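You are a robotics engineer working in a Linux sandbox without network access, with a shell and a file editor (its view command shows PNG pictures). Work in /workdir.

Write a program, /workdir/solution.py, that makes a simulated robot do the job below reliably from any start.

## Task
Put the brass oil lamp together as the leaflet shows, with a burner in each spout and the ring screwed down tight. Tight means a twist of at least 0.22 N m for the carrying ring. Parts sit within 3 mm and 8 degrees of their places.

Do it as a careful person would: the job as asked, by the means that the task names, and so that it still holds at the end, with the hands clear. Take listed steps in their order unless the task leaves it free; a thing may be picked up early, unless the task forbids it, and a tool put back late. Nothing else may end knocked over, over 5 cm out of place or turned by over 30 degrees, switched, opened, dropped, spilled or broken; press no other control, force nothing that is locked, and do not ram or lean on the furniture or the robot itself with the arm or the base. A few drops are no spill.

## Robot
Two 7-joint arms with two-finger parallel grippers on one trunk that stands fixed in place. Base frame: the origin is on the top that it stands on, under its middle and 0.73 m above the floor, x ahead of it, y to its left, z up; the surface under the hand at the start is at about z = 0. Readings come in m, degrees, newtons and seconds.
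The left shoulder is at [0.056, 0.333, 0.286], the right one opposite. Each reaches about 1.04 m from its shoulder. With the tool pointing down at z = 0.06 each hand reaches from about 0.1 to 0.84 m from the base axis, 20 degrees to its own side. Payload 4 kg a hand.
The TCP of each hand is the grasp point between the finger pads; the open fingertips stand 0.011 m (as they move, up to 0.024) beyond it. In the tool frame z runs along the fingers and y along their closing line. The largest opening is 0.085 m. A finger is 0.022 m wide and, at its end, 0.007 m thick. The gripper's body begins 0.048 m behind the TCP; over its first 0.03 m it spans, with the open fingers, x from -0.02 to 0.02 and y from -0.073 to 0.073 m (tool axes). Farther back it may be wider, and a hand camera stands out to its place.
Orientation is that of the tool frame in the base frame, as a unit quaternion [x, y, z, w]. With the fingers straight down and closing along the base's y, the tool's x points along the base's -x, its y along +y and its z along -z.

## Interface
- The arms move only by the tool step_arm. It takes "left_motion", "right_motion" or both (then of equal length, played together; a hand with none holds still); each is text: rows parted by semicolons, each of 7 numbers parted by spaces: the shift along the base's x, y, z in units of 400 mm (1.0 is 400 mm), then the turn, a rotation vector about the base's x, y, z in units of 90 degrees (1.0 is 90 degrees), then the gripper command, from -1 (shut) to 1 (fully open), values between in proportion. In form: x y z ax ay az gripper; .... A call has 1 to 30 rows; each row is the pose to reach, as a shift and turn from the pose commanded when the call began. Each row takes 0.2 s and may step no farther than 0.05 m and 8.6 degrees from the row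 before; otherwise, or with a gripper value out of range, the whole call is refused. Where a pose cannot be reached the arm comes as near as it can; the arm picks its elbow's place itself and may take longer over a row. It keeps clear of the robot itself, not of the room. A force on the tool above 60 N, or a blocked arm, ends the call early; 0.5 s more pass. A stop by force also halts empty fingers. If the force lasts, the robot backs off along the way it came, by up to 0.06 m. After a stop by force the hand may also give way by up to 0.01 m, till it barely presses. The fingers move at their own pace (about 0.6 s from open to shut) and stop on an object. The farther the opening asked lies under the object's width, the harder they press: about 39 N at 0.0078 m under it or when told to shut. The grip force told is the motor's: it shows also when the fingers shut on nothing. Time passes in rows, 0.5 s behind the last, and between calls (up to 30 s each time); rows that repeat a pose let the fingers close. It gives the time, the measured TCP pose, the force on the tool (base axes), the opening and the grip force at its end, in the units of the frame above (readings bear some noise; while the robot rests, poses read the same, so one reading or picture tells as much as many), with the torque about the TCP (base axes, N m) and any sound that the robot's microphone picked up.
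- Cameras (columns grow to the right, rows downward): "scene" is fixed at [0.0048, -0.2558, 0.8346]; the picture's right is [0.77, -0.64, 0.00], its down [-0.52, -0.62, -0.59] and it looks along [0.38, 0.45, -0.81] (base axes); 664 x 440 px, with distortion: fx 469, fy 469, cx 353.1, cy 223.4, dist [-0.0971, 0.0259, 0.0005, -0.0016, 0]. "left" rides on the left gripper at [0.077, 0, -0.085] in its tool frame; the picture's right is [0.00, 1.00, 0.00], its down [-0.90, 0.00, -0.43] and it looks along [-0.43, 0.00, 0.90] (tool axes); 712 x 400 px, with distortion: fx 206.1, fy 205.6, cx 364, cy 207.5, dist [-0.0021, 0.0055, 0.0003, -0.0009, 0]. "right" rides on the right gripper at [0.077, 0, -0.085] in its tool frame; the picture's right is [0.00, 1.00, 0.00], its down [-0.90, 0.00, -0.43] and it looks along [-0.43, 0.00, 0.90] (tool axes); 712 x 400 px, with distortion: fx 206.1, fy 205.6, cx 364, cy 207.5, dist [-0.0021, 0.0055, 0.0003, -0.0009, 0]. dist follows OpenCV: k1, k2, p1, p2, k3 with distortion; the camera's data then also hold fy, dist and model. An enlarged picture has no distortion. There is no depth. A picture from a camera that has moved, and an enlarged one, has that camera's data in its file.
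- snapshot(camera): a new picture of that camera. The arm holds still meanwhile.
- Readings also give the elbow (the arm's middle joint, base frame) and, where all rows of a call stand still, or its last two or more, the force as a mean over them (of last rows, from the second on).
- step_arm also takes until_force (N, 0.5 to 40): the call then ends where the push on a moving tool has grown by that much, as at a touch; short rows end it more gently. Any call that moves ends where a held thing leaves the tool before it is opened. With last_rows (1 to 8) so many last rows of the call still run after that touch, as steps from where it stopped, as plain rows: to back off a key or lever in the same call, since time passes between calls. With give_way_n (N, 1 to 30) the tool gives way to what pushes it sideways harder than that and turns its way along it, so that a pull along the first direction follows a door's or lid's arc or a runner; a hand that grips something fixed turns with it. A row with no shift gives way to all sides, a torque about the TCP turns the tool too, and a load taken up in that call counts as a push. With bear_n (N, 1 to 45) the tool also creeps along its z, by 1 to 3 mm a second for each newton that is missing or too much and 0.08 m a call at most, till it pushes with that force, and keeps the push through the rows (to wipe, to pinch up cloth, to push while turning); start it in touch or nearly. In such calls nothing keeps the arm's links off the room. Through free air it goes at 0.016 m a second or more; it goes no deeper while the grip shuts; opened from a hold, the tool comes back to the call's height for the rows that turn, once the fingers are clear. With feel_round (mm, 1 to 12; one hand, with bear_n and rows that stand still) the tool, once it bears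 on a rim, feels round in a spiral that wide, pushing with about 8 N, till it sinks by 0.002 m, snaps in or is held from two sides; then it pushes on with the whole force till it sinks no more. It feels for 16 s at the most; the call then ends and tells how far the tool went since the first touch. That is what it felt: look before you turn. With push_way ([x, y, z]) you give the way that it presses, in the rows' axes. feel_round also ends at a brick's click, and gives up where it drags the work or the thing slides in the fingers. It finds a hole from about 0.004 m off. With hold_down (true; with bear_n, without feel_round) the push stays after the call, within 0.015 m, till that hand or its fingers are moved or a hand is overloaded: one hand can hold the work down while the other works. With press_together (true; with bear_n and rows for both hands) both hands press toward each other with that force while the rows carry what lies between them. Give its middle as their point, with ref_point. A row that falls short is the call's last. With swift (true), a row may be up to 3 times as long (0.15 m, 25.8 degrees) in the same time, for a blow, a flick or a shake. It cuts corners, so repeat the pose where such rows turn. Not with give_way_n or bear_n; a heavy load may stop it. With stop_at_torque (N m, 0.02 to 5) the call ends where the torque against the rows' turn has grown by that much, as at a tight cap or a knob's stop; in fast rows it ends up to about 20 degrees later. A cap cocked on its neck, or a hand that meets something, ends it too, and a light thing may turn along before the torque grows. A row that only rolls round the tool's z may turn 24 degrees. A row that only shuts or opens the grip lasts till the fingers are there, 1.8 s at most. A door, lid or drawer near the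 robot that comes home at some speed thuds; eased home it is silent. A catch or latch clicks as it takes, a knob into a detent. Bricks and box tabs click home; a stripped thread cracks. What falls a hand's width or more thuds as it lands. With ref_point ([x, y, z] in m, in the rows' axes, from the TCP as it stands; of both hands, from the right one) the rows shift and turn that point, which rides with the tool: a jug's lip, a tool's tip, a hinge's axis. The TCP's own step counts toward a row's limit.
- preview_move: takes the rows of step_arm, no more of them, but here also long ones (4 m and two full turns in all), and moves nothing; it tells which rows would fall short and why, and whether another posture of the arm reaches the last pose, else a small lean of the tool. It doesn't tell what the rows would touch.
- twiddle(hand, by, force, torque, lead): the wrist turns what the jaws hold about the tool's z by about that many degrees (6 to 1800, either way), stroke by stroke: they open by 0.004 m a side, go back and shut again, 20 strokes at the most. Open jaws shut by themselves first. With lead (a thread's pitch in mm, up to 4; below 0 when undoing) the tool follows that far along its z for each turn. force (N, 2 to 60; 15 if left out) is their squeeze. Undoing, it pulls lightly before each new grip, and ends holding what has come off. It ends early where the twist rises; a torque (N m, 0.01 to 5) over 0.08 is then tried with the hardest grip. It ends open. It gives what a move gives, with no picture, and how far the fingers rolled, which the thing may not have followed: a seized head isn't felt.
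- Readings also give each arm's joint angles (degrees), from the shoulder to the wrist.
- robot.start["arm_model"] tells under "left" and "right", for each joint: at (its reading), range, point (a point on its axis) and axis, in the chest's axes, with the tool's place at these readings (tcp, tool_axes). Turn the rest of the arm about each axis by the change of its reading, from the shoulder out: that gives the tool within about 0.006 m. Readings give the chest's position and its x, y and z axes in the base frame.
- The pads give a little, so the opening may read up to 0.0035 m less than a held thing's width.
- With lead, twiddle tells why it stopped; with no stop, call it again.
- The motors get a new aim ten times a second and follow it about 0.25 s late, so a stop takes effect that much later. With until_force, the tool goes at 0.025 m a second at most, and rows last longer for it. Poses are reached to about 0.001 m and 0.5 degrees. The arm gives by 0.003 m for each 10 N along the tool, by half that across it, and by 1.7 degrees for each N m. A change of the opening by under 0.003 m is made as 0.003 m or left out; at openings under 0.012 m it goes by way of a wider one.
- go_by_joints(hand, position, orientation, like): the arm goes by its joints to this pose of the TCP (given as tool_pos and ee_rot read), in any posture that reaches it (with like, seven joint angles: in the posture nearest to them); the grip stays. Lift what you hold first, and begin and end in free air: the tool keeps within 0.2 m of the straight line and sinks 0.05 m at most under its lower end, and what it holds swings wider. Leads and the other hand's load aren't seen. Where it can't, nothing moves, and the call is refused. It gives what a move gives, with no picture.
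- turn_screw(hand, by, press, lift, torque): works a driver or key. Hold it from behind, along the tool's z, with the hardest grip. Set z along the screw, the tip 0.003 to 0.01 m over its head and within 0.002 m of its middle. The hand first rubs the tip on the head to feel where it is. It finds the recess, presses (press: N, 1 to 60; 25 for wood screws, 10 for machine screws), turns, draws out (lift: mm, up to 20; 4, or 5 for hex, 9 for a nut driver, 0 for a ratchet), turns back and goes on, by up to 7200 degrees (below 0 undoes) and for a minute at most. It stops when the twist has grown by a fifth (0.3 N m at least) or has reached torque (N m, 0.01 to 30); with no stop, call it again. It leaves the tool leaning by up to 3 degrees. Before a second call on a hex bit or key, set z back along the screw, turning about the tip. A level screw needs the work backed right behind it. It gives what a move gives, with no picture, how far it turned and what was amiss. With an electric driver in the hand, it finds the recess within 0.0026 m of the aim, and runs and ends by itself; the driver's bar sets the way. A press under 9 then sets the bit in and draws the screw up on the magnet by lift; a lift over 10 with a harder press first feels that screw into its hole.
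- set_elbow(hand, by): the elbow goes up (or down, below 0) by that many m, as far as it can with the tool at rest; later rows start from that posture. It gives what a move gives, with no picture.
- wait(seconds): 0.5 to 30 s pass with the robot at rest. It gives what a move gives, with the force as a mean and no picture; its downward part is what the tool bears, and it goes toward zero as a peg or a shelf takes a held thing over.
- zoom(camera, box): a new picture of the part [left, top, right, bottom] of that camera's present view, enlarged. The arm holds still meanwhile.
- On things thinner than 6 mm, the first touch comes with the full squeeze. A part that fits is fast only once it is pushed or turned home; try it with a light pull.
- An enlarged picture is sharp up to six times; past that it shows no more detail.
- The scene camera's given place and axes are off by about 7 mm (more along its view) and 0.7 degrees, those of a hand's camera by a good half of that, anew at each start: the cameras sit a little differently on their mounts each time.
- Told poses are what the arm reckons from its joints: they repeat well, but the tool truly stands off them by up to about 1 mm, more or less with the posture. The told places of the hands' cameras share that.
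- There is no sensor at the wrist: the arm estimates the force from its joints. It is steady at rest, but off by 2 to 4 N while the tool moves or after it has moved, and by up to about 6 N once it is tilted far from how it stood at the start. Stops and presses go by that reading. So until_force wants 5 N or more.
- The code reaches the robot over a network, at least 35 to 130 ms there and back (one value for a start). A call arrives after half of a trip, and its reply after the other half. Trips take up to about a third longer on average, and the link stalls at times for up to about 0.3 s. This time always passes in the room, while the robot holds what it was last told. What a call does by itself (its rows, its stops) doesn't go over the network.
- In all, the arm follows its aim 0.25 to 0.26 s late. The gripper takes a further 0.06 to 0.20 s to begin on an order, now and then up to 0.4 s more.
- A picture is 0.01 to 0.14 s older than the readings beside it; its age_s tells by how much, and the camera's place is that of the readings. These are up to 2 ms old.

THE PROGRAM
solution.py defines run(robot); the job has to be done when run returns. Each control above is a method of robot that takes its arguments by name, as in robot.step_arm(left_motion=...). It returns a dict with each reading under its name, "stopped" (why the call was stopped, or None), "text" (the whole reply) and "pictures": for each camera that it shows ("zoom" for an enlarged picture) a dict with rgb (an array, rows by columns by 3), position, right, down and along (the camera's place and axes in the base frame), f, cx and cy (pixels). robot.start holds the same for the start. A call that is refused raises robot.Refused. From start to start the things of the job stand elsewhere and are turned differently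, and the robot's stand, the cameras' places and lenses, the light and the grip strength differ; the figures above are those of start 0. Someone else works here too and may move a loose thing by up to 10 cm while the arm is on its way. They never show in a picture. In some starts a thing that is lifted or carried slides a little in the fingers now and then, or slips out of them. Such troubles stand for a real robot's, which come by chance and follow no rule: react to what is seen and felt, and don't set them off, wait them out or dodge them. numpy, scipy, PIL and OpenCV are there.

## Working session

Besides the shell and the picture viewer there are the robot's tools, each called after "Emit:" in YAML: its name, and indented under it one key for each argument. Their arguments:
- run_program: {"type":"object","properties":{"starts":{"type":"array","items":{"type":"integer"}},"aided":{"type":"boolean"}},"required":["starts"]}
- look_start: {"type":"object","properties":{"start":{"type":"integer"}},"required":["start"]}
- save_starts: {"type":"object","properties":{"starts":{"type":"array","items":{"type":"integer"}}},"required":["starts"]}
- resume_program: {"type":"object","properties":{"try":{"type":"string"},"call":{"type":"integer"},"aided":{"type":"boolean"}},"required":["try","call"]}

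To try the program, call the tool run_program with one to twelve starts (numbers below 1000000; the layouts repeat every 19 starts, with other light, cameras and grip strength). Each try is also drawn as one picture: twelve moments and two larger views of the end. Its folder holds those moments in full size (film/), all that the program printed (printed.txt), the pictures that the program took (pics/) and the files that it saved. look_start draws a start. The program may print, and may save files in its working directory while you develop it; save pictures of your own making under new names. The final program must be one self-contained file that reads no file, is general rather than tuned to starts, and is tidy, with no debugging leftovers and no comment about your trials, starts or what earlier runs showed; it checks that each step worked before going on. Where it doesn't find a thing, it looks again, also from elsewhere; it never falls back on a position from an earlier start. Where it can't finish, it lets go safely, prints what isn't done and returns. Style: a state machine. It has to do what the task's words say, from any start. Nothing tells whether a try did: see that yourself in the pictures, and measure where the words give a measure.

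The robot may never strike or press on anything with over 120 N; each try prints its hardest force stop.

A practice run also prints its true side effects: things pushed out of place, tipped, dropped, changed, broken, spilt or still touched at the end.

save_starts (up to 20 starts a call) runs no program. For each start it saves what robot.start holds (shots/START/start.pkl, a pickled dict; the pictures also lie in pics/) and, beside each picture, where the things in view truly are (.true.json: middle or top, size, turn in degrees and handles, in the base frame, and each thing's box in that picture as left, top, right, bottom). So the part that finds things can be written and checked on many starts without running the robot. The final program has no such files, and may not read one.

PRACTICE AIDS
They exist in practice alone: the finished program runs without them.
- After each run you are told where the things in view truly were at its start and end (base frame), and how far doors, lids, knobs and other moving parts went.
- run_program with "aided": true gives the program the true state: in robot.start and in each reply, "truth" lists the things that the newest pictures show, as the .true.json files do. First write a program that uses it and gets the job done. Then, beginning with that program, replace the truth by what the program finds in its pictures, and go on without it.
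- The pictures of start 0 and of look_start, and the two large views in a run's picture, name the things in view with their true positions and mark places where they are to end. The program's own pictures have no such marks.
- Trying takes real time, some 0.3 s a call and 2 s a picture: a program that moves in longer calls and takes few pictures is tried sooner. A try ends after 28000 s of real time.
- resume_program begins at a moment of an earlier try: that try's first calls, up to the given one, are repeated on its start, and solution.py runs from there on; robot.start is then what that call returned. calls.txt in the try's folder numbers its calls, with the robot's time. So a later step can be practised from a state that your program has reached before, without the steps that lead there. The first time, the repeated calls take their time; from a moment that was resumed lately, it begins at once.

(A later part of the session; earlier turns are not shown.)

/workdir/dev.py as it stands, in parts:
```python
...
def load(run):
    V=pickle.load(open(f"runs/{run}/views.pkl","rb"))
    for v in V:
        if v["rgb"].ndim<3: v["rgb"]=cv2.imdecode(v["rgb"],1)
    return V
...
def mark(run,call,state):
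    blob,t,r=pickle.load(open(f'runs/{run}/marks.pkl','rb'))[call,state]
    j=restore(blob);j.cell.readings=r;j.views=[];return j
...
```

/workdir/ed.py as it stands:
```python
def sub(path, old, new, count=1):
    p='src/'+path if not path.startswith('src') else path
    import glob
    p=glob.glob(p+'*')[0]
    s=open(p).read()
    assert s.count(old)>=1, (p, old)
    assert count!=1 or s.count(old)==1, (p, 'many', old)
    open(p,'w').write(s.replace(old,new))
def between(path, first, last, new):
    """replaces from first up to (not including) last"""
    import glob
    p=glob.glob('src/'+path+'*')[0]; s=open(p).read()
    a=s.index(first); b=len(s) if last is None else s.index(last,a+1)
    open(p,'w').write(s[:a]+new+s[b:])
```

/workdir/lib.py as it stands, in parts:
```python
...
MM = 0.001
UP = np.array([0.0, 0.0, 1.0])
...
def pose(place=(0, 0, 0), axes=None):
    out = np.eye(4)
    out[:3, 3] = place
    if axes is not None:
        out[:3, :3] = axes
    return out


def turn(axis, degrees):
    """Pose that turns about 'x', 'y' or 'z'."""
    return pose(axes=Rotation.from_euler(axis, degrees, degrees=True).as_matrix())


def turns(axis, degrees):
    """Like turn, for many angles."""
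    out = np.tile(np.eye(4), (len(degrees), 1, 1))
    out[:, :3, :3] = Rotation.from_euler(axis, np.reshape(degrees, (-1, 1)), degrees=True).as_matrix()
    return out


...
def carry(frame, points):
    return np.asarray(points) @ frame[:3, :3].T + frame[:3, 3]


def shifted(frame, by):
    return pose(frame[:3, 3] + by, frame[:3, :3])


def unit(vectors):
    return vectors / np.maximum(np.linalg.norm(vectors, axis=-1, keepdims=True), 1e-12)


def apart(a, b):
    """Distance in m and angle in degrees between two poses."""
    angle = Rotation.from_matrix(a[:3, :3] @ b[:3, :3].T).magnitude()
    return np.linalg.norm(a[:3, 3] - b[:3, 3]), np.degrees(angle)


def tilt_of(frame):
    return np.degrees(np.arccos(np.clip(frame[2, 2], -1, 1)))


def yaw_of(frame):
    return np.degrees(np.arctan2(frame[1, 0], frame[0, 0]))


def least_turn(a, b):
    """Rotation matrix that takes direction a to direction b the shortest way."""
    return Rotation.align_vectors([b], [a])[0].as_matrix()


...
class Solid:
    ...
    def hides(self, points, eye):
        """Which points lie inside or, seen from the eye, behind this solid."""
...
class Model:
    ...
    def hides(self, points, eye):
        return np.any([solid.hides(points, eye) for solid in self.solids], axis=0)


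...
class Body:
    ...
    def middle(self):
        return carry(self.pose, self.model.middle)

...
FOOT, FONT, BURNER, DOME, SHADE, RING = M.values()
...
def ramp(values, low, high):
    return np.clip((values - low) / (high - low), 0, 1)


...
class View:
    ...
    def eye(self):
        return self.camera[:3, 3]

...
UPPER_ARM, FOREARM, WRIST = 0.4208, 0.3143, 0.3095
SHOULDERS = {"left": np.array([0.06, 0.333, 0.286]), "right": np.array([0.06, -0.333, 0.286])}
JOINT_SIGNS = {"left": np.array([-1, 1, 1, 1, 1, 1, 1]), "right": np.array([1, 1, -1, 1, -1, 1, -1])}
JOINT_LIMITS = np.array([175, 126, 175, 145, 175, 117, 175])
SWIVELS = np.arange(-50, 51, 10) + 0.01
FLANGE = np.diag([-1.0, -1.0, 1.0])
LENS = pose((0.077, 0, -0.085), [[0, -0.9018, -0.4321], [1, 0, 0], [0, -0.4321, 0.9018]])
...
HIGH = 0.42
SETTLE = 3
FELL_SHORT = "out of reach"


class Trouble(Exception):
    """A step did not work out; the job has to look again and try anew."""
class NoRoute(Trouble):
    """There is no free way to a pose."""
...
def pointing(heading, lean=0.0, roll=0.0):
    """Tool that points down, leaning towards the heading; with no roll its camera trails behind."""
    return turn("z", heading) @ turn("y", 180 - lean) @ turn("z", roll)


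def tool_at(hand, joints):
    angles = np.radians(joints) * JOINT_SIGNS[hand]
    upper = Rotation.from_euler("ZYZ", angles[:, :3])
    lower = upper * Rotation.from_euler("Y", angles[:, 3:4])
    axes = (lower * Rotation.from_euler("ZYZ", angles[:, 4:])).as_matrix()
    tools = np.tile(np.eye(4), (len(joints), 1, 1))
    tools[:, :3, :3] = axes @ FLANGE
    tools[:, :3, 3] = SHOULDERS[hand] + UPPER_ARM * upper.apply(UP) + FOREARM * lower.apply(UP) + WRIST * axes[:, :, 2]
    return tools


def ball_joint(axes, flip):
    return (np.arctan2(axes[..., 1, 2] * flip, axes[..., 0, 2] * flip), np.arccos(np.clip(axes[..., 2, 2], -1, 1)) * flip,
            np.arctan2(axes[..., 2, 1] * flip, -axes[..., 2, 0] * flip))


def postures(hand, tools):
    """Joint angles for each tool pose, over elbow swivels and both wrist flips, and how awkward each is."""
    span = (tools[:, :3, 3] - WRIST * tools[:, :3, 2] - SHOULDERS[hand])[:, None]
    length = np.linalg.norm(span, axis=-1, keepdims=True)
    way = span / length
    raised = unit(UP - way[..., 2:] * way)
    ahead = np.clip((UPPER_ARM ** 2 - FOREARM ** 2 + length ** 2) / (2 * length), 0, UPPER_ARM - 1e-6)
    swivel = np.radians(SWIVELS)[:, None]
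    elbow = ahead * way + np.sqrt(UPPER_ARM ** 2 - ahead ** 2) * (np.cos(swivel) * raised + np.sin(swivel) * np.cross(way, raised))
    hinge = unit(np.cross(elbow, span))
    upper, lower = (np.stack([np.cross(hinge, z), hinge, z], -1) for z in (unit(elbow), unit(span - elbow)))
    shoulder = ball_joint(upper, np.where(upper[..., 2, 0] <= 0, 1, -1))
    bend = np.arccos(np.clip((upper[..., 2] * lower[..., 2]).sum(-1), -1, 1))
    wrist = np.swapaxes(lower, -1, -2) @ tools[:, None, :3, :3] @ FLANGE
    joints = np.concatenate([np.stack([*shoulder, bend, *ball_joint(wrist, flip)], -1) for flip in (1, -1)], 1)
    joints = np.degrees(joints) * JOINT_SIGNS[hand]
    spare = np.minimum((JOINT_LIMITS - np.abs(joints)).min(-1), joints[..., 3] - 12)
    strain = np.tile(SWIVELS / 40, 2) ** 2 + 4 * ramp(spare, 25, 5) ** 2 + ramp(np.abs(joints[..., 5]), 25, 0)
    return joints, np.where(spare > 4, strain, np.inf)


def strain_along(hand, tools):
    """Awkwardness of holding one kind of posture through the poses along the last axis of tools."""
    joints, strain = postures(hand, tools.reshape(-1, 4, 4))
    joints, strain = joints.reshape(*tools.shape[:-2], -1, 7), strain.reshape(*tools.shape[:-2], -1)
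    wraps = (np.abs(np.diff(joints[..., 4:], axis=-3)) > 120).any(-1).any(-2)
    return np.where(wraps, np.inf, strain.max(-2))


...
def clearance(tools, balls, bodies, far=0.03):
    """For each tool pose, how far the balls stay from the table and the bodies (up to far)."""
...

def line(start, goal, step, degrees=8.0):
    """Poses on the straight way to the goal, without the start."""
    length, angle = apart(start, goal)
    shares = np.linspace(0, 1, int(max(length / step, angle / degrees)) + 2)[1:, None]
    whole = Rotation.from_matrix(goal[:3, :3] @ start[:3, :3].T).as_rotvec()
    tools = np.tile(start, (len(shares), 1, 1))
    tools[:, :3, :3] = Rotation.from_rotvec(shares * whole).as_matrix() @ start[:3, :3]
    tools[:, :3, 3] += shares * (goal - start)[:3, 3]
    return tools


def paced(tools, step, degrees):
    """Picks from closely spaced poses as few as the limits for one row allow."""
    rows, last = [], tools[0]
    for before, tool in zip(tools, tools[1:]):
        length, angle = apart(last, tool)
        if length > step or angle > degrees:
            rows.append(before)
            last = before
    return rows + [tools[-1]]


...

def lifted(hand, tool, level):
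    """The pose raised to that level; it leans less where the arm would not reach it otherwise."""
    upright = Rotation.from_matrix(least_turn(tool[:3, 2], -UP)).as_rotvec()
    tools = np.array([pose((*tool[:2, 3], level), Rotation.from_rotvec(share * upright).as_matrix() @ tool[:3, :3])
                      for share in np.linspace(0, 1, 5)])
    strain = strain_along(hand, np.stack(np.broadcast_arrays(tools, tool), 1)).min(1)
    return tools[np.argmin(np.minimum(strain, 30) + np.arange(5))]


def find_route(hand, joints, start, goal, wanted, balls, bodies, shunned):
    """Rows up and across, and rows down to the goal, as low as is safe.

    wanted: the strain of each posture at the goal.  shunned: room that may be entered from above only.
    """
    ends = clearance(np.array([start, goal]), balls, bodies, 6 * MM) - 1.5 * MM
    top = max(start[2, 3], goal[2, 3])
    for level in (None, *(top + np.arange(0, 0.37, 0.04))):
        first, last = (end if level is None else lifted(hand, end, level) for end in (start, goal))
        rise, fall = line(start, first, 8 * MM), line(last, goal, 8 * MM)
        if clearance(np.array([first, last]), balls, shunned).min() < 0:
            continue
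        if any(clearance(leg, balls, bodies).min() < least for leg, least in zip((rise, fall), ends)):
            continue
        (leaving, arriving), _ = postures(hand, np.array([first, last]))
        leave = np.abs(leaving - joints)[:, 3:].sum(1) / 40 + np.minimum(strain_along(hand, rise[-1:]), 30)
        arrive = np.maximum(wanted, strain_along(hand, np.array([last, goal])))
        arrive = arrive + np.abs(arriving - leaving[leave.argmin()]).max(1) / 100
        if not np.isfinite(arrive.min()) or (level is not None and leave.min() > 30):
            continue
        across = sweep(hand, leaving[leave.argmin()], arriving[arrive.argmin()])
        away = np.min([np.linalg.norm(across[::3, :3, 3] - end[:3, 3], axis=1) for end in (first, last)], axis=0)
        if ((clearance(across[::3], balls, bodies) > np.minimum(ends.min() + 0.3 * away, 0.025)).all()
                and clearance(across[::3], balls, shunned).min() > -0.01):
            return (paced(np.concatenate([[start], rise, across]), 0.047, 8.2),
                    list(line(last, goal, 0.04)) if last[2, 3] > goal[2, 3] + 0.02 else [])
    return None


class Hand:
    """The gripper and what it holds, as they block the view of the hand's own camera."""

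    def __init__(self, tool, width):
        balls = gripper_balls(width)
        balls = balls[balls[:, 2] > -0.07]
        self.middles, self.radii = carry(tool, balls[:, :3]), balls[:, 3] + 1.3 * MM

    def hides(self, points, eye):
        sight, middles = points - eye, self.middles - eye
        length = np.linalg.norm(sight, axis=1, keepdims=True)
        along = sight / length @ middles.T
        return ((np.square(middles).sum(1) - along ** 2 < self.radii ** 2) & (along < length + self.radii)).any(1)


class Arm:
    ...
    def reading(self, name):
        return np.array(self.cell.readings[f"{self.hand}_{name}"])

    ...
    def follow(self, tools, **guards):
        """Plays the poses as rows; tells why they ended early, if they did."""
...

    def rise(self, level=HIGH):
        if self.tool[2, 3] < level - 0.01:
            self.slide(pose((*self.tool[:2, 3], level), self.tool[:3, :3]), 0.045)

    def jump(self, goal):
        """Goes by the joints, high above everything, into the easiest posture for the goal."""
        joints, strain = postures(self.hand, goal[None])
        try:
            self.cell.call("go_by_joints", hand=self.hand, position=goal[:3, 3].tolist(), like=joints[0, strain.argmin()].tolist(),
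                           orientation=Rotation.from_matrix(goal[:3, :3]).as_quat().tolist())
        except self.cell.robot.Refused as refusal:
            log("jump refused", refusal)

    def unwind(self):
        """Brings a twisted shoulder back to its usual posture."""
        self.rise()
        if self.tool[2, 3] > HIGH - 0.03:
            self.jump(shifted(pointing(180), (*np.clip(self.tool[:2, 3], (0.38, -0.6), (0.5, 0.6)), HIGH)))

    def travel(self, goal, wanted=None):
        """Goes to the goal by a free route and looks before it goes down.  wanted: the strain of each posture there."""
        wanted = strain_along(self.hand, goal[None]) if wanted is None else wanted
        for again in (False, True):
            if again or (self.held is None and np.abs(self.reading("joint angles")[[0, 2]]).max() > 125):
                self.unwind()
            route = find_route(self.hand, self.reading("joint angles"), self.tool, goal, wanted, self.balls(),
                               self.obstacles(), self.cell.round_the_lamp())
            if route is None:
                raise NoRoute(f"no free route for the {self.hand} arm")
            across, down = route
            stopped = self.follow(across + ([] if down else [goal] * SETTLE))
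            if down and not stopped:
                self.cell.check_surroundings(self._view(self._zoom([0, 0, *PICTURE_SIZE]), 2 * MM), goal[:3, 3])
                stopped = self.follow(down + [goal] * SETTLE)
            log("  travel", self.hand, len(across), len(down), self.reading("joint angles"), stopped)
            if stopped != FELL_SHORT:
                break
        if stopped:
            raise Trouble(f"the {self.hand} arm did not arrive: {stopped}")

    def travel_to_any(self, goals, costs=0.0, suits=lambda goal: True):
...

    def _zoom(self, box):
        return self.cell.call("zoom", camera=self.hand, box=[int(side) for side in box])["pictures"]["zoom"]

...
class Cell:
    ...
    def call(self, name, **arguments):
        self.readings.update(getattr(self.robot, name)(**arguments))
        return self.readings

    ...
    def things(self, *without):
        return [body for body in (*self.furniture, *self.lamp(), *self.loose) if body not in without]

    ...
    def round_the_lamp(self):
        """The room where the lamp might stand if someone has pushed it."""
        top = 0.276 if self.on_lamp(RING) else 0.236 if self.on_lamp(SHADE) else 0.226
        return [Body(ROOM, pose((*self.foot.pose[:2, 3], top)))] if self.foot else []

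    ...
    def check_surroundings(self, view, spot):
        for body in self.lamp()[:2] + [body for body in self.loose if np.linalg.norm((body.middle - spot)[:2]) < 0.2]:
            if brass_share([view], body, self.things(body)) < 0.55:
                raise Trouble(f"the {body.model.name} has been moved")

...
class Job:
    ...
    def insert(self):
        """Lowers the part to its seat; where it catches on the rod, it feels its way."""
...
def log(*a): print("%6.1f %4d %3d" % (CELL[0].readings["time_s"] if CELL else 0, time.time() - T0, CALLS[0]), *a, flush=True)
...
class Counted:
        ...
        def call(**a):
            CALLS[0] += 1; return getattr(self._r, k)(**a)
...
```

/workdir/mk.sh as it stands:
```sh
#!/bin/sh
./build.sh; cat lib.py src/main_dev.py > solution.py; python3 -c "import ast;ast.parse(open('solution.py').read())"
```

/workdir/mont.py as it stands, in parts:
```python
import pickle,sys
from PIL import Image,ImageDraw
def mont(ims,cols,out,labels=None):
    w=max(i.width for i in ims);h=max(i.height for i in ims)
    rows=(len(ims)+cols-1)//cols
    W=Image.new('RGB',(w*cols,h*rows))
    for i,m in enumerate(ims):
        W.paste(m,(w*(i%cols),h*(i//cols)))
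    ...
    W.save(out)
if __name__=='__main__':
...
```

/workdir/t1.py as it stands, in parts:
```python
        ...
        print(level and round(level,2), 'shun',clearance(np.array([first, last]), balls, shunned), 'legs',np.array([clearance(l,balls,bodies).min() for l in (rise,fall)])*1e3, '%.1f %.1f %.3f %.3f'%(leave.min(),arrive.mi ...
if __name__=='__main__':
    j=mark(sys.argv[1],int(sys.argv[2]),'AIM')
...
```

```bash
cd /workdir && cat runs/032_start0/log.txt | grep -v travel | cut -c1-200 | head -20; cat > ikfit.py <<'EOF'
from dev import *
def frames(hand,q):
    a=np.radians(q)*JOINT_SIGNS[hand];R=np.eye(3);p=SHOULDERS[hand].copy();axes=[];pts=[]
    for k,(ax,L) in enumerate(zip('zyzyzyz',(0,0,UPPER_ARM,0,FOREARM,0,WRIST))):
        axes.append(R[:,'xyz'.index(ax)]*JOINT_SIGNS[hand][k]);pts.append(p.copy())
        R=R@Rotation.from_euler(ax,a[k]).as_matrix();p=p+R[:,2]*L
    T=pose(p,R@FLANGE);axes=np.array(axes);pts=np.array(pts)
    return T,np.r_[np.cross(axes,p-pts).T,axes.T],pts[3]
def track(hand,q,rows,pull=None,n=3):
    q=np.array(q,float);last=frames(hand,q)[0];feat=[]
    for row in rows:
        for T in [pose(last[:3,3]+(row-last)[:3,3]*s,Rotation.from_rotvec(s*Rotation.from_matrix(row[:3,:3]@last[:3,:3].T).as_rotvec()).as_matrix()@last[:3,:3]) for s in np.linspace(0,1,n+1)[1:]]:
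            for it in range(2):
                F,J,_=frames(hand,q);e=np.r_[(T-F)[:3,3],Rotation.from_matrix(T[:3,:3]@F[:3,:3].T).as_rotvec()]
                P=J.T@np.linalg.inv(J@J.T+1e-5*np.eye(6));dq=np.degrees(P@e)
                if it==0 and pull is not None: dq+=(np.eye(7)-P@J)@pull(hand,q)/n
                q=q+dq
        last=row
    return q
if __name__=='__main__':
  for run in ('032_start0','032_start1'):
    data,model=pickle.load(open(f'runs/{run}/ik.pkl','rb'))
    for hand,q,T,part,q1,s,dt in data[:34]:
        off=frames(hand,q)[0][:3,3]-T[:3,3]
        e=track(hand,q,[shifted(p,off) for p in part]);F,J,el=frames(hand,e);nv=np.linalg.svd(J)[2][-1]
        rest=np.array(model[hand]['at'])
        d=(frames(hand,e+nv*0.1)[2]-el)[2];nv*=np.sign(d)
        print(hand[0],len(part),'%.1f'%dt,q1.round(),'null %.1f other %.1f'%((q1-e)@nv,np.linalg.norm(q1-e-((q1-e)@nv)*nv)),'rest %.1f zero %.1f dz %.2f'%((rest-e)@nv,-e@nv,abs(d)*1e4),s or '')
    break
EOF
python3 ikfit.py
```

```text
right [-14.    9.5  44.4  84.9  -6.3  88.1  13.3] [-27.74 -20.8  -75.37 115.48   8.08  26.83 -65.25] [  35.1   -1.   -32.9  114.8   53.4   41.6 -107.1] None
right [  35.1   -1.   -32.9  114.8   53.4   41.6 -107.1] [ 25.58  21.95 -20.69  67.83   5.13  92.77  99.79] [  8.9  28.5 -53.   67.1  20.1  95.1  87.5] None
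right [  8.9  28.5 -53.   67.1  20.1  95.1  87.5] [-21.18  17.6   -0.03  88.76 -38.61  95.17  46.75] [-42.   20.4 -28.8  87.6 -31.3  90.4  39.8] None
right [-42.   20.4 -28.8  87.6 -31.3  90.4  39.8] [ 23.01  26.06 -38.52  73.1  -10.66 104.08 147.91] [ 10.   38.4 -72.6  72.1   5.6 103.1 129.8] None
right [ 10.   38.4 -72.6  72.1   5.6 103.1 129.8] [45.29 -0.13  2.74 93.9   1.99 92.69 24.51] [ 11.    0.4 -30.9  93.3   2.3  92.6  25.2] None
right [ 11.    0.4 -30.9  93.3   2.3  92.6  25.2] [  48.13  -13.94  -21.17  108.11   10.29   72.5  -122.22] [ -3.3 -25.5 -46.6 107.1 -10.9  73.1 -92.6] None
right [ -3.3 -25.5 -46.6 107.1 -10.9  73.1 -92.6] [ 37.56 -29.46   0.01 121.67  32.02  80.81 -34.11] [ 20.  -29.9  -6.2 121.4  27.1  75.  -23. ] None
right [ 20.  -29.9  -6.2 121.4  27.1  75.  -23. ] [ 85.08 -22.5   41.39 113.15  -3.29  63.6  146.57] [110.9 -37.1  45.8 114.6  18.6  66.9 120. ] None
right [110.9 -37.1  45.8 114.6  18.6  66.9 120. ] [ 17.04 -15.43   0.02 108.01   1.54  90.99 100.69] [ 73.6 -23.2  34.4 109.1  12.8  93.9  76.4] None
left [-92.2  15.  -55.3  82.5  12.4  89.   -7.5] [  46.46  -19.28   -0.01  125.42   45.8    75.39 -150.59] [ -27.3  -30.8  -37.2  124.7   18.5   51.4 -109.9] None
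left [ -27.3  -30.8  -37.2  124.7   18.5   51.4 -109.9] [ 64.92  28.46  17.92  71.61  25.84 101.14 161.56] [ 34.1  31.8 -36.3  71.2  44.7 113.1 143.8] None
left [ 34.1  31.8 -36.3  71.2  44.7 113.1 143.8] [ 57.7  -14.02  -0.02 124.92  48.26  82.71 -50.63] [ 32.5 -15.1 -17.7 124.7  45.7  76.  -43.7] None
left [ 32.5 -15.1 -17.7 124.7  45.7  76.  -43.7] [-53.72  22.64 -44.48  81.9  -11.11  96.94  54.77] [-15.   18.4  13.7  81.8 -24.8 103.2  73.2] None
left [-15.   18.4  13.7  81.8 -24.8 103.2  73.2] [ 75.62  14.    31.34  82.26 -11.97  96.06   0.34] [47.2 12.4 -5.5 82.3 -4.9 94.9 -7.7] None
left [47.2 12.4 -5.5 82.3 -4.9 94.9 -7.7] [ 52.88  22.57  20.28  67.49   1.29  91.13 -55.89] [ 46.2  21.5  10.4  67.9   4.9  91.4 -58.4] None
left [ 46.2  21.5  10.4  67.9   4.9  91.4 -58.4] [13.2   2.01  0.18 93.   10.22 79.92 52.1 ] [18.5  1.8  6.3 93.2 10.1 79.7 52.8] None
left [18.5  1.8  6.3 93.2 10.1 79.7 52.8] [-44.9  -10.44  -0.03 112.21 -29.64  77.21 -75.44] [-12.5 -12.2  26.3 112.6 -24.1  73.8 -82.2] None
left [-12.5 -12.2  26.3 112.6 -24.1  73.8 -82.2] [36.1  18.93  0.02 71.63 -7.17 80.94 -4.17] [ 28.2  19.5 -11.5  71.2  -2.9  81.   -6.9] None
r 5 1.9 [  8.  -2.  26.  97.   0.  65. -18.] null 1.9 other 1.2 rest 20.7 zero 26.8 dz 0.01 
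r 5 1.9 [ 20.  -8.  -1. 105.  17.  49. -52.] null -1.6 other 1.7 rest -38.7 zero -31.9 dz 0.00 
r 5 1.9 [ 32.  -4. -27. 113.  45.  41. -96.] null 4.5 other 1.5 rest -13.9 zero -19.8 dz 0.02 
r 2 1.2 [  35.   -1.  -33.  115.   53.   42. -107.] null -0.1 other 1.1 rest 4.6 zero -7.5 dz 0.00 
r 5 1.8 [ 33.   6. -32. 102.  45.  58. -58.] null 0.5 other 0.9 rest 33.3 zero 17.4 dz 0.03 
r 5 1.8 [ 27.  13. -35.  91.  36.  70.  -9.] null 0.5 other 0.4 rest 50.6 zero 30.4 dz 0.14 
r 5 1.8 [ 20.  20. -41.  80.  28.  82.  37.] null 0.6 other 0.4 rest 60.9 zero 35.6 dz 0.34 
r 5 1.7 [ 10.  27. -50.  70.  21.  92.  78.] null 0.5 other 0.9 rest 64.9 zero 35.5 dz 0.64 
r 2 1.2 [  9.  28. -53.  67.  20.  95.  88.] null 0.2 other 0.7 rest 64.6 zero 34.4 dz 0.72 
r 5 1.8 [ -6.  27. -46.  74.   5.  96.  71.] null 0.1 other 1.3 rest 65.2 zero 23.5 dz 0.62 
r 5 1.8 [-21.  25. -38.  80. -11.  94.  55.] null 0.1 other 0.5 rest 64.7 zero 16.5 dz 0.46 
r 5 1.7 [-37.  22. -31.  86. -26.  91.  43.] null -2.1 other 0.6 rest 62.9 zero 14.5 dz 0.29 
r 2 1.2 [-42.  20. -29.  88. -31.  90.  40.] null -0.0 other 0.4 rest 64.3 zero 16.8 dz 0.26 
r 5 1.8 [-33.  23. -38.  84. -24.  92.  60.] null 0.7 other 0.7 rest 64.5 zero 13.5 dz 0.43 
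r 5 1.8 [-23.  27. -48.  81. -16.  94.  81.] null 0.6 other 0.4 rest 62.8 zero 9.2 dz 0.67 
r 5 1.7 [-11.  31. -58.  77.  -8.  97. 100.] null 0.4 other 1.4 rest 60.5 zero 6.4 dz 0.97 
r 5 1.8 [  2.  36. -67.  74.   0. 100. 118.] null 0.1 other 1.1 rest 58.5 zero 7.0 dz 1.29 
r 3 1.4 [ 10.  38. -73.  72.   6. 103. 130.] null 0.1 other 0.6 rest 57.7 zero 9.2 dz 1.47 
r 5 1.8 [ 17.  31. -59.  78.   7. 101. 100.] null 0.3 other 0.5 rest 59.9 zero 13.5 dz 1.00 
r 5 1.8 [ 20.  22. -48.  83.   8.  99.  71.] null 0.2 other 0.6 rest 56.9 zero 15.3 dz 0.52 
r 5 1.7 [ 18.  12. -39.  88.   7.  95.  44.] null -0.1 other 0.7 rest 46.9 zero 15.0 dz 0.15 
r 5 1.9 [ 11.   0. -31.  93.   2.  93.  25.] null -0.0 other 0.8 rest 28.6 zero 14.0 dz 0.00 
r 5 1.8 [ 12.  -5. -34.  98.   2.  86. -18.] null 0.4 other 0.6 rest 12.6 zero 11.0 dz 0.03 
r 5 1.8 [  7. -13. -42. 102.  -0.  79. -58.] null -2.8 other 0.3 rest -21.2 zero -1.9 dz 0.22 
r 5 1.7 [ -2. -24. -46. 107. -10.  73. -90.] null -0.7 other 0.8 rest -78.6 zero -22.6 dz 0.86 
r 1 1.0 [ -3. -26. -47. 107. -11.  73. -93.] null -0.1 other 0.2 rest -81.9 zero -23.2 dz 0.92 
r 5 1.8 [ 13. -30. -21. 116.  11.  76. -52.] null 1.4 other 1.5 rest -75.3 zero -36.1 dz 0.50 
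r 4 1.6 [ 20. -30.  -6. 121.  27.  75. -23.] null -0.7 other 0.5 rest -70.8 zero -47.7 dz 0.14 
r 5 1.8 [ 39. -29.   6. 120.  22.  74.  12.] null -0.6 other 0.6 rest 74.9 zero 46.0 dz 0.13 
r 5 1.7 [ 58. -29.  19. 118.  18.  72.  45.] null -0.5 other 0.6 rest 81.2 zero 45.1 dz 0.40 
r 5 1.8 [ 78. -30.  31. 117.  15.  70.  77.] null -0.3 other 0.7 rest 84.8 zero 39.3 dz 0.73 
r 5 1.8 [ 99. -33.  42. 115.  15.  68. 107.] null 1.6 other 0.6 rest 78.5 zero 24.9 dz 1.16 
r 3 1.4 [111. -37.  46. 115.  19.  67. 120.] null -1.0 other 0.6 rest 69.3 zero 13.8 dz 1.39 
r 5 1.8 [ 86. -31.  32. 111.  18.  83.  95.] null 0.2 other 1.3 rest 82.8 zero 40.0 dz 0.88 
```

```bash
cd /workdir && for r in runs/029* runs/030*; do grep -E "plan |felt|lower|sank|feel" $r/log.txt | awk -v r=$(basename $r) '/plan /{p=$5; next} /felt/{print r, p, last; print "      ", $0} /lower/{last=$0}' ; done | sed 's/  */ /g' | cut -c1-140; grep -c "lower 100.0\|lower 54.0\|lower 14.0" runs/029*/log.txt runs/030*/log.txt
```

```text
029_start15 font 142.1 153 87 lower 100.0 -> 107.3 [-0.15 0.58] [0.7 0.4 0.1] [-0.11 0.37 0. ]
 154.3 171 88 felt 27.457066541995562 [-0.26 0.35] ['the left tool went since the first touch: [-0.0007, 0.0, -0.0802]']
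029_start15 shade 548.3 603 312 lower 14.0 -> 21.0 [ 0.73 -0.32] [-0.2 -1. 1.9] [0. 0.17 0.08]
 556.5 626 313 felt -0.8091897493345823 [ 0.06 -0.25] ['the right tool went since the first touch: [-0.0013, 0.0004, -0.0217]']
029_start4 dome 438.5 484 284 lower 54.0 -> 62.3 [-0.59 0.01] [1.5 1.6 2.1] [-0.28 0.14 0.2 ]
 447.0 499 285 felt 0.752505893657246 [-0.49 -0.3 ] ['the left tool went since the first touch: [0.0003, 0.0006, -0.0615]']
029_start9 dome 514.8 553 289 lower 54.0 -> 62.4 [ 0.23 -0.08] [ 0.2 0.5 -0.3] [-0.03 -0.18 0.09]
 527.7 585 290 felt 0.9091398321486033 [0.77 0.64] ['the left tool went since the first touch: [0.001, 0.0008, -0.0614]']
030_start1 font 164.7 202 90 lower 100.0 -> 122.1 [ 0.48 -0.61] [-0.2 -1.6 -0.4] [ 0.3 -0.22 -0.01]
 169.1 208 91 felt 107.16824104055311 [-0.31 0.66] ['the left tool went since the first touch: [-0.0006, 0.0014, -0.0148]']
030_start1 font 170.5 210 92 lower 100.0 -> 107.2 [-0.27 0.72] [ 0.8 -0.9 -2.7] [ 0.26 -0.27 0.01]
 182.9 227 93 felt 27.46754689497796 [ 0.24 -0.08] ['the left tool went since the first touch: [0.0006, -0.0002, -0.0799]']
030_start10 font 228.8 270 136 lower 100.0 -> 106.0 [-0.52 0.03] [ 0.5 -0.2 -1.7] [0.26 0.04 0.14]
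 239.8 284 137 felt 26.637957215704084 [0.21 0.37] ['the left tool went since the first touch: [0.0001, 0.0008, -0.0689]']
030_start11 font 148.0 184 82 lower 100.0 -> 106.5 [-0.47 -0.16] [ 1.7 1.3 -0.7] [ 0. -0.02 0.02]
 160.5 200 83 felt 27.01122442786849 [-0.47 0.03] []
030_start11 shade 502.5 582 291 lower 14.0 -> 21.1 [-0.16 -0.34] [-1. 0.8 0.5] [-0.05 -0.08 -0.05]
 521.0 622 292 felt -0.7275322750260049 [-0.2 -1.46] ['the left tool went since the first touch: [-0.0003, -0.0004, -0.0218]']
030_start2 font 157.6 212 91 lower 100.0 -> 106.8 [ 0.04 -0.54] [-0.4 1. -1.7] [ 0.02 -0.28 0.09]
 170.2 227 92 felt 26.984240884152257 [0.12 0.25] []
030_start3 font 149.0 188 83 lower 100.0 -> 107.4 [-0.41 -0.27] [-0.1 -1.9 -1.8] [ 0.12 0.01 -0.1 ]
 160.0 204 84 felt 27.693838542389784 [-0.07 0.14] ['the left tool went since the first touch: [0.0005, 0.0003, -0.0797]']
030_start6 font 146.6 172 86 lower 100.0 -> 110.4 [0.43 0.32] [ 0.5 0.5 -2.5] [0. 0.09 0.22]
 154.0 184 87 felt 88.13361969103154 [0.4 0.35] ['the left tool went since the first touch: [0.0004, 0.0004, -0.0223]']
030_start6 font 155.1 186 88 lower 4.0 -> 88.2 [0.4 0.25] [-0.4 0.8 -1.8] [-0.13 -0.01 0.17]
 164.7 198 89 felt 8.32307891442502 [0.16 0.48] ['the left tool went since the first touch: [-0.0004, 0.0, -0.0796]']
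030_start6 shade 795.4 881 442 lower 14.0 -> 18.9 [ 0.07 -0.07] [ 1.1 -3.8 0. ] [0.25 0.19 0.22]
 813.8 924 443 felt -1.9533657840632712 [-1.41 -0.24] ['the right tool went since the first touch: [-0.0002, 0.0015, -0.0013]']
030_start7 font 142.9 174 87 lower 100.0 -> 107.0 [0.32 0.12] [ 2.2 0.5 -1.7] [-0.45 0.27 -0.04]
 151.2 186 88 felt 70.60977482379565 [-0.15 0.01] ['the right tool went since the first touch: [-0.0007, -0.0002, -0.0363]']
030_start8 font 154.7 188 92 lower 100.0 -> 109.4 [-0.11 -0.03] [ 1.5 1.6 -1.4] [-0.14 0.06 0.27]
 159.7 195 93 felt 95.59721773857162 [-0.52 1.06] ['the left tool went since the first touch: [-0.0006, 0.0014, -0.0112]']
030_start8 font 160.8 197 94 lower 4.0 -> 95.6 [-0.52 1.06] [1.6 1. 0.2] [-0.19 -0.08 0.34]
 171.5 214 95 felt 15.215744655923194 [0.36 0.56] ['the left tool went since the first touch: [0.0008, -0.0007, -0.0804]']
030_start8 dome 652.1 693 387 lower 54.0 -> 61.0 [0.42 0.13] [-2.3 -1.5 -1.8] [ 0.17 -0.25 0.05]
 673.3 747 388 felt -0.9659636385592751 [-0.7 -0.03] ['the right tool went since the first touch: [-0.0011, 0.0, -0.0011]']
runs/029_start15/log.txt:3
runs/029_start3/log.txt:1
runs/029_start4/log.txt:3
runs/029_start9/log.txt:3
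runs/030_start1/log.txt:2
runs/030_start10/log.txt:1
runs/030_start11/log.txt:3
runs/030_start2/log.txt:1
runs/030_start3/log.txt:1
runs/030_start6/log.txt:3
runs/030_start7/log.txt:1
runs/030_start8/log.txt:3
```

```bash
cd /workdir && cp -r src src_030
cat > /tmp/e1.py <<'EOF'
from ed import *
between('m4','def tool_at(hand, joints):','def ball_joint(','''def linkage(hand, joints):
    """For each row of joint angles: the tool's pose, the joints' places, and how the tool moves with each joint."""
    angles = (np.radians(joints) * JOINT_SIGNS[hand]).T[..., None]
    x, y, z = np.broadcast_to(np.eye(3)[:, None], (3, len(joints), 3))
    place, hinges, places = np.broadcast_to(SHOULDERS[hand], x.shape), [], []
    for k, (cos, sin) in enumerate(zip(np.cos(angles), np.sin(angles))):
        hinges.append((y if k % 2 else z) * JOINT_SIGNS[hand][k])
        places.append(place)
        if k % 2:
            z, x = cos * z + sin * x, cos * x - sin * z
            place = place + (UPPER_ARM, FOREARM, WRIST)[k // 2] * z
        else:
            x, y = cos * x + sin * y, cos * y - sin * x
    tools, hinges, places = np.tile(np.eye(4), (len(joints), 1, 1)), np.stack(hinges, 1), np.stack(places, 1)
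    tools[:, :3] = np.stack([-x, -y, z, place], -1)
    return tools, places, np.concatenate([np.cross(hinges, place[:, None] - places), hinges], -1)


def track(hand, joints, paths):
    """Joint angles along each path, which the arm follows by the least motion of its joints; nan where it falls short."""
    joints, trail = np.broadcast_to(joints, (len(paths), 7)), []
    for aims in np.swapaxes(paths, 0, 1):
        for _ in range(2):
            tools, _, slopes = linkage(hand, joints)
            miss = np.c_[(aims - tools)[:, :3, 3], np.cross(tools[:, :3, :3], aims[:, :3, :3], axis=1).sum(2) / 2]
            step = slopes @ np.linalg.solve(np.swapaxes(slopes, 1, 2) @ slopes + 1e-4 * np.eye(6), miss[..., None])
            joints = np.clip(joints + np.degrees(step[..., 0]), -JOINT_LIMITS, JOINT_LIMITS)
        trail.append(np.where(np.abs(miss).max(1, keepdims=True) < 0.02, joints, np.nan))
    return np.stack(trail, 1)


def spare_travel(joints):
    return np.minimum((JOINT_LIMITS - np.abs(joints)).min(-1), joints[..., 3] - 12)


def awkwardness(joints):
    """Cost of a posture: the elbow off to one side, the shoulder twisted, a joint near its end, the wrist straight."""
    aside, spare = np.sin(np.radians(joints[..., 1:3])).prod(-1), spare_travel(joints)
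    strain = ((aside / 0.55) ** 2 + 3 * ramp(np.abs(joints[..., [0, 2]]).max(-1), 75, 150)
              + 4 * ramp(spare, 25, 5) ** 2 + ramp(np.abs(joints[..., 5]), 25, 0))
    return np.where(spare > 4, strain, np.inf)


''')
between('m4','    spare = np.minimum((JOINT_LIMITS - np.abs(joints)).min(-1), joints[..., 3] - 12)\n    strain = np.tile','def strain_along(','''    return joints, awkwardness(joints) + np.tile(SWIVELS / 100, 2) ** 2


''')
between('m4','def line(start, goal','def paced(','''def between(start, goal, count):
    """So many poses on the straight way to the goal, without the start."""
    shares = np.linspace(0, 1, count + 1)[1:, None]
    whole = Rotation.from_matrix(goal[:3, :3] @ start[:3, :3].T).as_rotvec()
    tools = np.tile(start, (count, 1, 1))
    tools[:, :3, :3] = Rotation.from_rotvec(shares * whole).as_matrix() @ start[:3, :3]
    tools[:, :3, 3] += shares * (goal - start)[:3, 3]
    return tools


def line(start, goal, step):
    """The same, at most a step or a row's turn apart."""
    length, angle = apart(start, goal)
    return between(start, goal, int(max(length / step, angle / ROW_TURN)) + 1)


def through(corners, stretch, spacing):
    """The stretches (line or between) from each corner to the next."""
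    return np.concatenate([stretch(a, b, spacing) for a, b in zip(corners, corners[1:])])


''')
between('m4','def paced(','def lifted(','''def paced(tools, step):
    """Picks from closely spaced poses as few as the limits for one row allow."""
    rows, last = [], tools[0]
    for before, tool in zip(tools, tools[1:]):
        length, angle = apart(last, tool)
        if length > step or angle > ROW_TURN:
            rows.append(before)
            last = before
    return rows + [tools[-1]]


''')
between('m4','def find_route(','class Hand:','''def crossings(hand, first, last, count=100):
    """Ways between two poses, straight or bowed outwards: rolling either way round, or as the wrist's joints turn."""
    leans = [Rotation.from_matrix(least_turn(-UP, end[:3, 2])) for end in (first, last)]
    yaws = [yaw_of(lean.inv().as_matrix() @ end[:3, :3]) for lean, end in zip(leans, (first, last))]
    leaning = Rotation.from_rotvec(np.linspace(leans[0].as_rotvec(), leans[1].as_rotvec(), count)).as_matrix()
    roll = (yaws[1] - yaws[0]) % 360
    turnings = [leaning @ (turns("z", yaws[0] + np.linspace(0, by, count)) @ pointing(180))[:, :3, :3] for by in (roll, roll - 360)]
    leaving, arriving = postures(hand, np.array([first, last]))[0][:, len(SWIVELS) // 2::len(SWIVELS)]
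    turnings += [linkage(hand, np.linspace(a, b, count))[0][:, :3, :3] for a in leaving for b in arriving]
    bow = np.sin(np.linspace(0, np.pi, count))[:, None] * (0.1, 0, 0)
    ways = np.tile(np.eye(4), (2, len(turnings), count, 1, 1))
    ways[..., :3, :3], ways[..., :3, 3] = turnings, np.linspace(first[:3, 3], last[:3, 3], count)
    ways[1, ..., :3, 3] += bow
    return ways.reshape(-1, count, 4, 4)


@dataclass
class Route:
    """Rows up and across, rows down to the goal, and how awkward the arm's posture is from there on."""
    across: list
    down: list
    strain: float


class Router:
    """Plans one arm's way, with what it holds, past everything that is known."""

    def __init__(self, arm):
        self.hand, self.joints, self.start = arm.hand, arm.reading("joint angles"), arm.tool
        self.balls, self.bodies, self.things = arm.balls(), arm.obstacles(), arm.cell.things()
        self.shunned = arm.cell.round_the_lamp()
        self.step = CARRY_STEP if arm.held else LONG_STEP

    def least_gap(self, end):
        return clearance(end[None], self.balls, self.bodies, 6 * MM)[0] - 1.5 * MM

    def is_free(self, corners):
        """Whether the way through the corners comes no nearer to anything than it begins."""
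        return clearance(through(corners, line, 8 * MM), self.balls, self.bodies).min() > self.least_gap(corners[0])

    def way_up(self, end):
        """The nearest pose at, behind or beside the end from which the way up is free; None if there is none."""
        ways = [-end[:3, 2], *turns("z", range(0, 360, 45))[:, :3, 0]]
        vias = [end] + [shifted(end, way * length) for length in (0.02, 0.045, 0.08) for way in ways]
        return next((via for via in vias if self.is_free([end, via, pose((*via[:2, 3], max(via[2, 3], HIGH)), via[:3, :3])])), None)

    def judge(self, joints, paths, working):
        """For each path: the effort of following it, the strain over its last poses, and the joint angles on the way."""
        trails = track(self.hand, joints, paths)
        steps = np.abs(np.diff(trails, axis=1)).max(2)
        effort = steps.sum(1) / 150 + 4 * ramp(steps.max(1), 10, 30) + 4 * ramp(spare_travel(trails[:, 20:]).min(1), 8, 0)
        return np.nan_to_num(effort, nan=np.inf, posinf=np.inf), awkwardness(trails[:, -working:]).max(1), trails

    def keeps_clear(self, across, trail, least):
        """Whether the tool on its way across, and the forearm all the way, keep their distance."""
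        away = np.linalg.norm(across[:, None, :3, 3] - across[[0, -1], :3, 3], axis=2).min(1)
        joints = linkage(self.hand, trail[20::4])[1]
        forearm = np.insert(np.linspace(joints[:, 3], joints[:, 5], 7).reshape(-1, 3), 3, 0.05, axis=1)
        return (clearance(np.eye(4)[None], forearm, self.things)[0] > 0
                and (clearance(across, self.balls, self.bodies) > np.minimum(least + 0.3 * away, 0.025)).all()
                and clearance(across, self.balls, self.shunned).min() > -0.01)

    def by_rows(self, goal, via, onward):
        """The best route that comes down to the goal by way of via, as low as is safe; None if there is none."""
        out = self.way_up(self.start)
        out = self.start if out is None else out
        lowest = max(out[2, 3], via[2, 3])
        legs = [([self.start] * 3, [goal] * 3)] + [
            ([self.start, out, lifted(self.hand, out, level)], [lifted(self.hand, via, level), via, goal])
            for level in np.arange(lowest, max(lowest, HIGH) + 0.03, 0.04)]
        options = [(up, across, down) for up, down in legs
                   if clearance(np.array([up[-1], down[0]]), self.balls, self.shunned).min() > 0
                   for across in crossings(self.hand, up[-1], down[0])]
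        if not options:
            return None
        work = through([goal, goal, *onward], between, 4)
        paths = np.array([np.concatenate([through(up, between, 10), across, through(down, between, 10), work])
                          for up, across, down in options])
        efforts, strains, trails = self.judge(self.joints, paths, len(work))
        costs = efforts + strains + 8 * paths[:, 70, 2, 3] + 3 * np.linalg.norm(np.diff(paths[..., :3, 3], axis=1), axis=2).sum(1)
        least = min(self.least_gap(self.start), self.least_gap(goal))
        for k in np.argsort(costs)[:np.isfinite(costs).sum()]:
            up, across, down = options[k]
            if self.keeps_clear(across[::3], trails[k], least) and (out is self.start or self.is_free(up)) and self.is_free(down[::-1]):
                self.expected = trails[k, -len(work)]
                rows = paced(np.concatenate([up[1:2], line(up[1], up[2], 8 * MM), across]), self.step)
                aside = [] if up[1] is self.start else [*line(self.start, out, 0.02), out]
                return Route(aside + rows, self.descent(*down), strains[k])
        return None

    def descent(self, top, via, goal):
        rows = list(line(top, via, min(self.step, 0.04))) if top[2, 3] > via[2, 3] + 5 * MM else []
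        return rows if via is goal else [*rows, via, *line(via, goal, 0.02)]

    def from_above(self, goal, via, onward):
        """A pose high above the goal, the posture there that leads down best, and the strain that this leads to."""
        top, work = lifted(self.hand, via, max(via[2, 3], HIGH)), through([goal, goal, *onward], between, 4)
        (joints,), (strains,) = postures(self.hand, top[None])
        path = np.concatenate([through([top, via, goal], between, 20), work])
        efforts, ends, _ = self.judge(joints, np.broadcast_to(path, (len(joints), *path.shape)), len(work))
        costs = efforts + ends + 0.3 * strains + np.abs(joints - self.joints).max(1) / 300
        return top, joints[costs.argmin()], ends[costs.argmin()] if np.isfinite(costs.min()) else np.inf


''')
sub('m4','SETTLE = 3\n','SETTLE = 3\nLONG_STEP, CARRY_STEP, ROW_TURN = 0.047, 0.028, 8.2\n')
between('m4','    def rise(self, level=HIGH):','    def _zoom(','''    def rise(self, level=HIGH):
        """Goes up to that level, round whatever hangs over the hand."""
        start, router = self.tool, Router(self)
        if start[2, 3] < level - 0.01:
            via = router.way_up(start)
            via = start if via is None else via
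            self.follow([*line(start, via, 0.02), *line(via, lifted(self.hand, via, level), router.step)])

    def jump(self, goal, like):
        """Goes by the joints, high above everything, into the given posture."""
        self.rise()
        log("  jump", self.hand, self.reading("joint angles"), like)
        if self.tool[2, 3] > HIGH - 0.05:
            with suppress(self.cell.robot.Refused):
                self.cell.call("go_by_joints", hand=self.hand, position=goal[:3, 3].tolist(), like=like.tolist(),
                               orientation=Rotation.from_matrix(goal[:3, :3]).as_quat().tolist())

    def route_to(self, goal, onward, afresh):
        """Plans the way.  Where rows alone lead to a bad posture, or with afresh, the arm takes a better one first."""
        router = Router(self)
        via = router.way_up(goal)
        if via is None:
            raise NoRoute(f"no free way down for the {self.hand} arm")
        route = None if afresh else router.by_rows(goal, via, onward)
        excess = (route.strain if route else np.inf) - (6 if self.held else 2)
        if excess > 0:
            top, like, strain = router.from_above(goal, via, onward)
            if strain < excess and router.is_free([goal, via, top]):
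                self.jump(top, like)
                router = Router(self)
                route = router.by_rows(goal, via, onward)
        if route is None:
            raise NoRoute(f"no free route for the {self.hand} arm")
        self.expected = router.expected
        return route

    def travel(self, goal, onward=()):
        """Goes to the goal, in a posture that suits the poses that come after it, and looks before it goes down."""
        for afresh in (False, True):
            route = self.route_to(goal, onward, afresh)
            stopped = self.follow(route.across + ([] if route.down else [goal] * SETTLE))
            if route.down and not stopped:
                self.cell.check_surroundings(self, goal)
                stopped = self.follow(route.down + [goal] * SETTLE)
            log("  travel", self.hand, len(route.across), len(route.down), "%.1f" % route.strain, self.reading("joint angles").round(), "miss %.0f" % np.abs(self.expected - self.reading("joint angles")).max(), stopped)
            if stopped != FELL_SHORT:
                break
        if stopped:
            raise Trouble(f"the {self.hand} arm did not arrive: {stopped}")

    def travel_to_any(self, goals, costs=0.0, suits=lambda goal: True):
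        """Goes to the easiest of these poses that is free and suits."""
        joints, strain = postures(self.hand, goals)
        costs = costs + (strain + np.abs(joints - self.reading("joint angles"))[..., 3:].sum(-1) / 80).min(1)
        balls, obstacles = self.balls(), self.obstacles()
        for k in np.argsort(costs)[:np.isfinite(costs).sum()]:
            if clearance(goals[k][None], balls, obstacles)[0] > 0.02 and suits(goals[k]):
                with suppress(NoRoute):
                    return self.travel(goals[k])
        raise NoRoute(f"no free pose for the {self.hand} arm")

''')
EOF
PYTHONPATH=$PYTHONPATH:/workdir python3 /tmp/e1.py; ./mk.sh
cat > t13.py <<'EOF'
from dev import *
import time
j=mark('030_start1',*[k for k in pickle.load(open('runs/030_start1/marks.pkl','rb')) if k[1]=='CHOOSE'][-1])
cell=j.cell
for b in cell.loose: print(b.model.name,b.middle*1e3,round(tilt_of(b.pose)))
body=min((b for b in cell.loose if b.model is BURNER),key=lambda b:b.middle[0])
for arm in cell.arms.values():
    distance = 0.16 + 1.3 * body.model.radius
    sights = unit(np.array([(side, -0.3, 1) for side in (-0.42, 0, 0.42)]))
    keys=[(heading,lean,roll,k) for heading in range(0, 360, 30) for lean, roll in ((0, 0), (25, 0), (25, 180),(45,0),(45,180)) for k in range(3)]
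    goals = np.array([pose(body.middle) @ pointing(h,l,r) @ pose(-carry(LENS, sights[k] * distance)) for h,l,r,k in keys])
    strain=postures(arm.hand,goals)[1].min(1);cl=clearance(goals,arm.balls(),arm.obstacles())
    others, points = cell.things(body), carry(body.pose, body.model.sparse[::8])
    for key,g,s,c in zip(keys,goals,strain,cl):
        if np.isfinite(s) and c>0.02 and key[3]==1: print(arm.hand,key,'%.1f'%s,np.mean(np.any([other.hides(points, (g @ LENS)[:3, 3]) for other in others], axis=0)).round(2), Router(arm).way_up(g) is not None)
EOF
python3 t13.py;  W=150 ./lg 030_start1 'grip |refit|found|lower|on lamp|== (PLAN|PICK|INSERT|RELEASE)|lamp |at grip|shut|seated|touch|turned|calibrate|bias|seat cost' | grep -B4 "no free pose" | head -20
```

```text
shade holder [ 371.22 -493.56   24.25] 1
dome [478.13 159.72  27.72] 29
ring [ 439.11 -342.07   25.67] 97
burner [ 283.42 -309.17   24.92] 0
burner [ 338.1  -361.04   26.06] 6
burner [ 165.3  -327.86   18.16] 2
burner [ 339.2  -308.5    26.62] 1
left (210, 25, 180, 1) 0.0 0.0 True
left (210, 45, 0, 1) 0.0 0.0 True
left (240, 25, 180, 1) 0.0 0.0 True
left (240, 45, 0, 1) 0.0 0.0 True
left (270, 25, 180, 1) 0.5 0.0 True
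left (270, 45, 180, 1) 0.2 0.0 True
right (90, 45, 180, 1) 0.8 0.0 True
right (120, 25, 180, 1) 2.8 0.0 True
right (120, 45, 0, 1) 1.3 0.0 True
right (150, 25, 180, 1) 1.4 0.0 True
right (150, 45, 0, 1) 0.3 0.0 True
right (180, 25, 180, 1) 1.2 0.0 True
right (180, 45, 0, 1) 0.1 0.0 True
right (210, 25, 180, 1) 1.5 0.0 True
right (210, 45, 0, 1) 0.2 0.0 True
right (240, 25, 180, 1) 2.4 0.0 True
right (270, 45, 180, 1) 0.6 0.0 False
```

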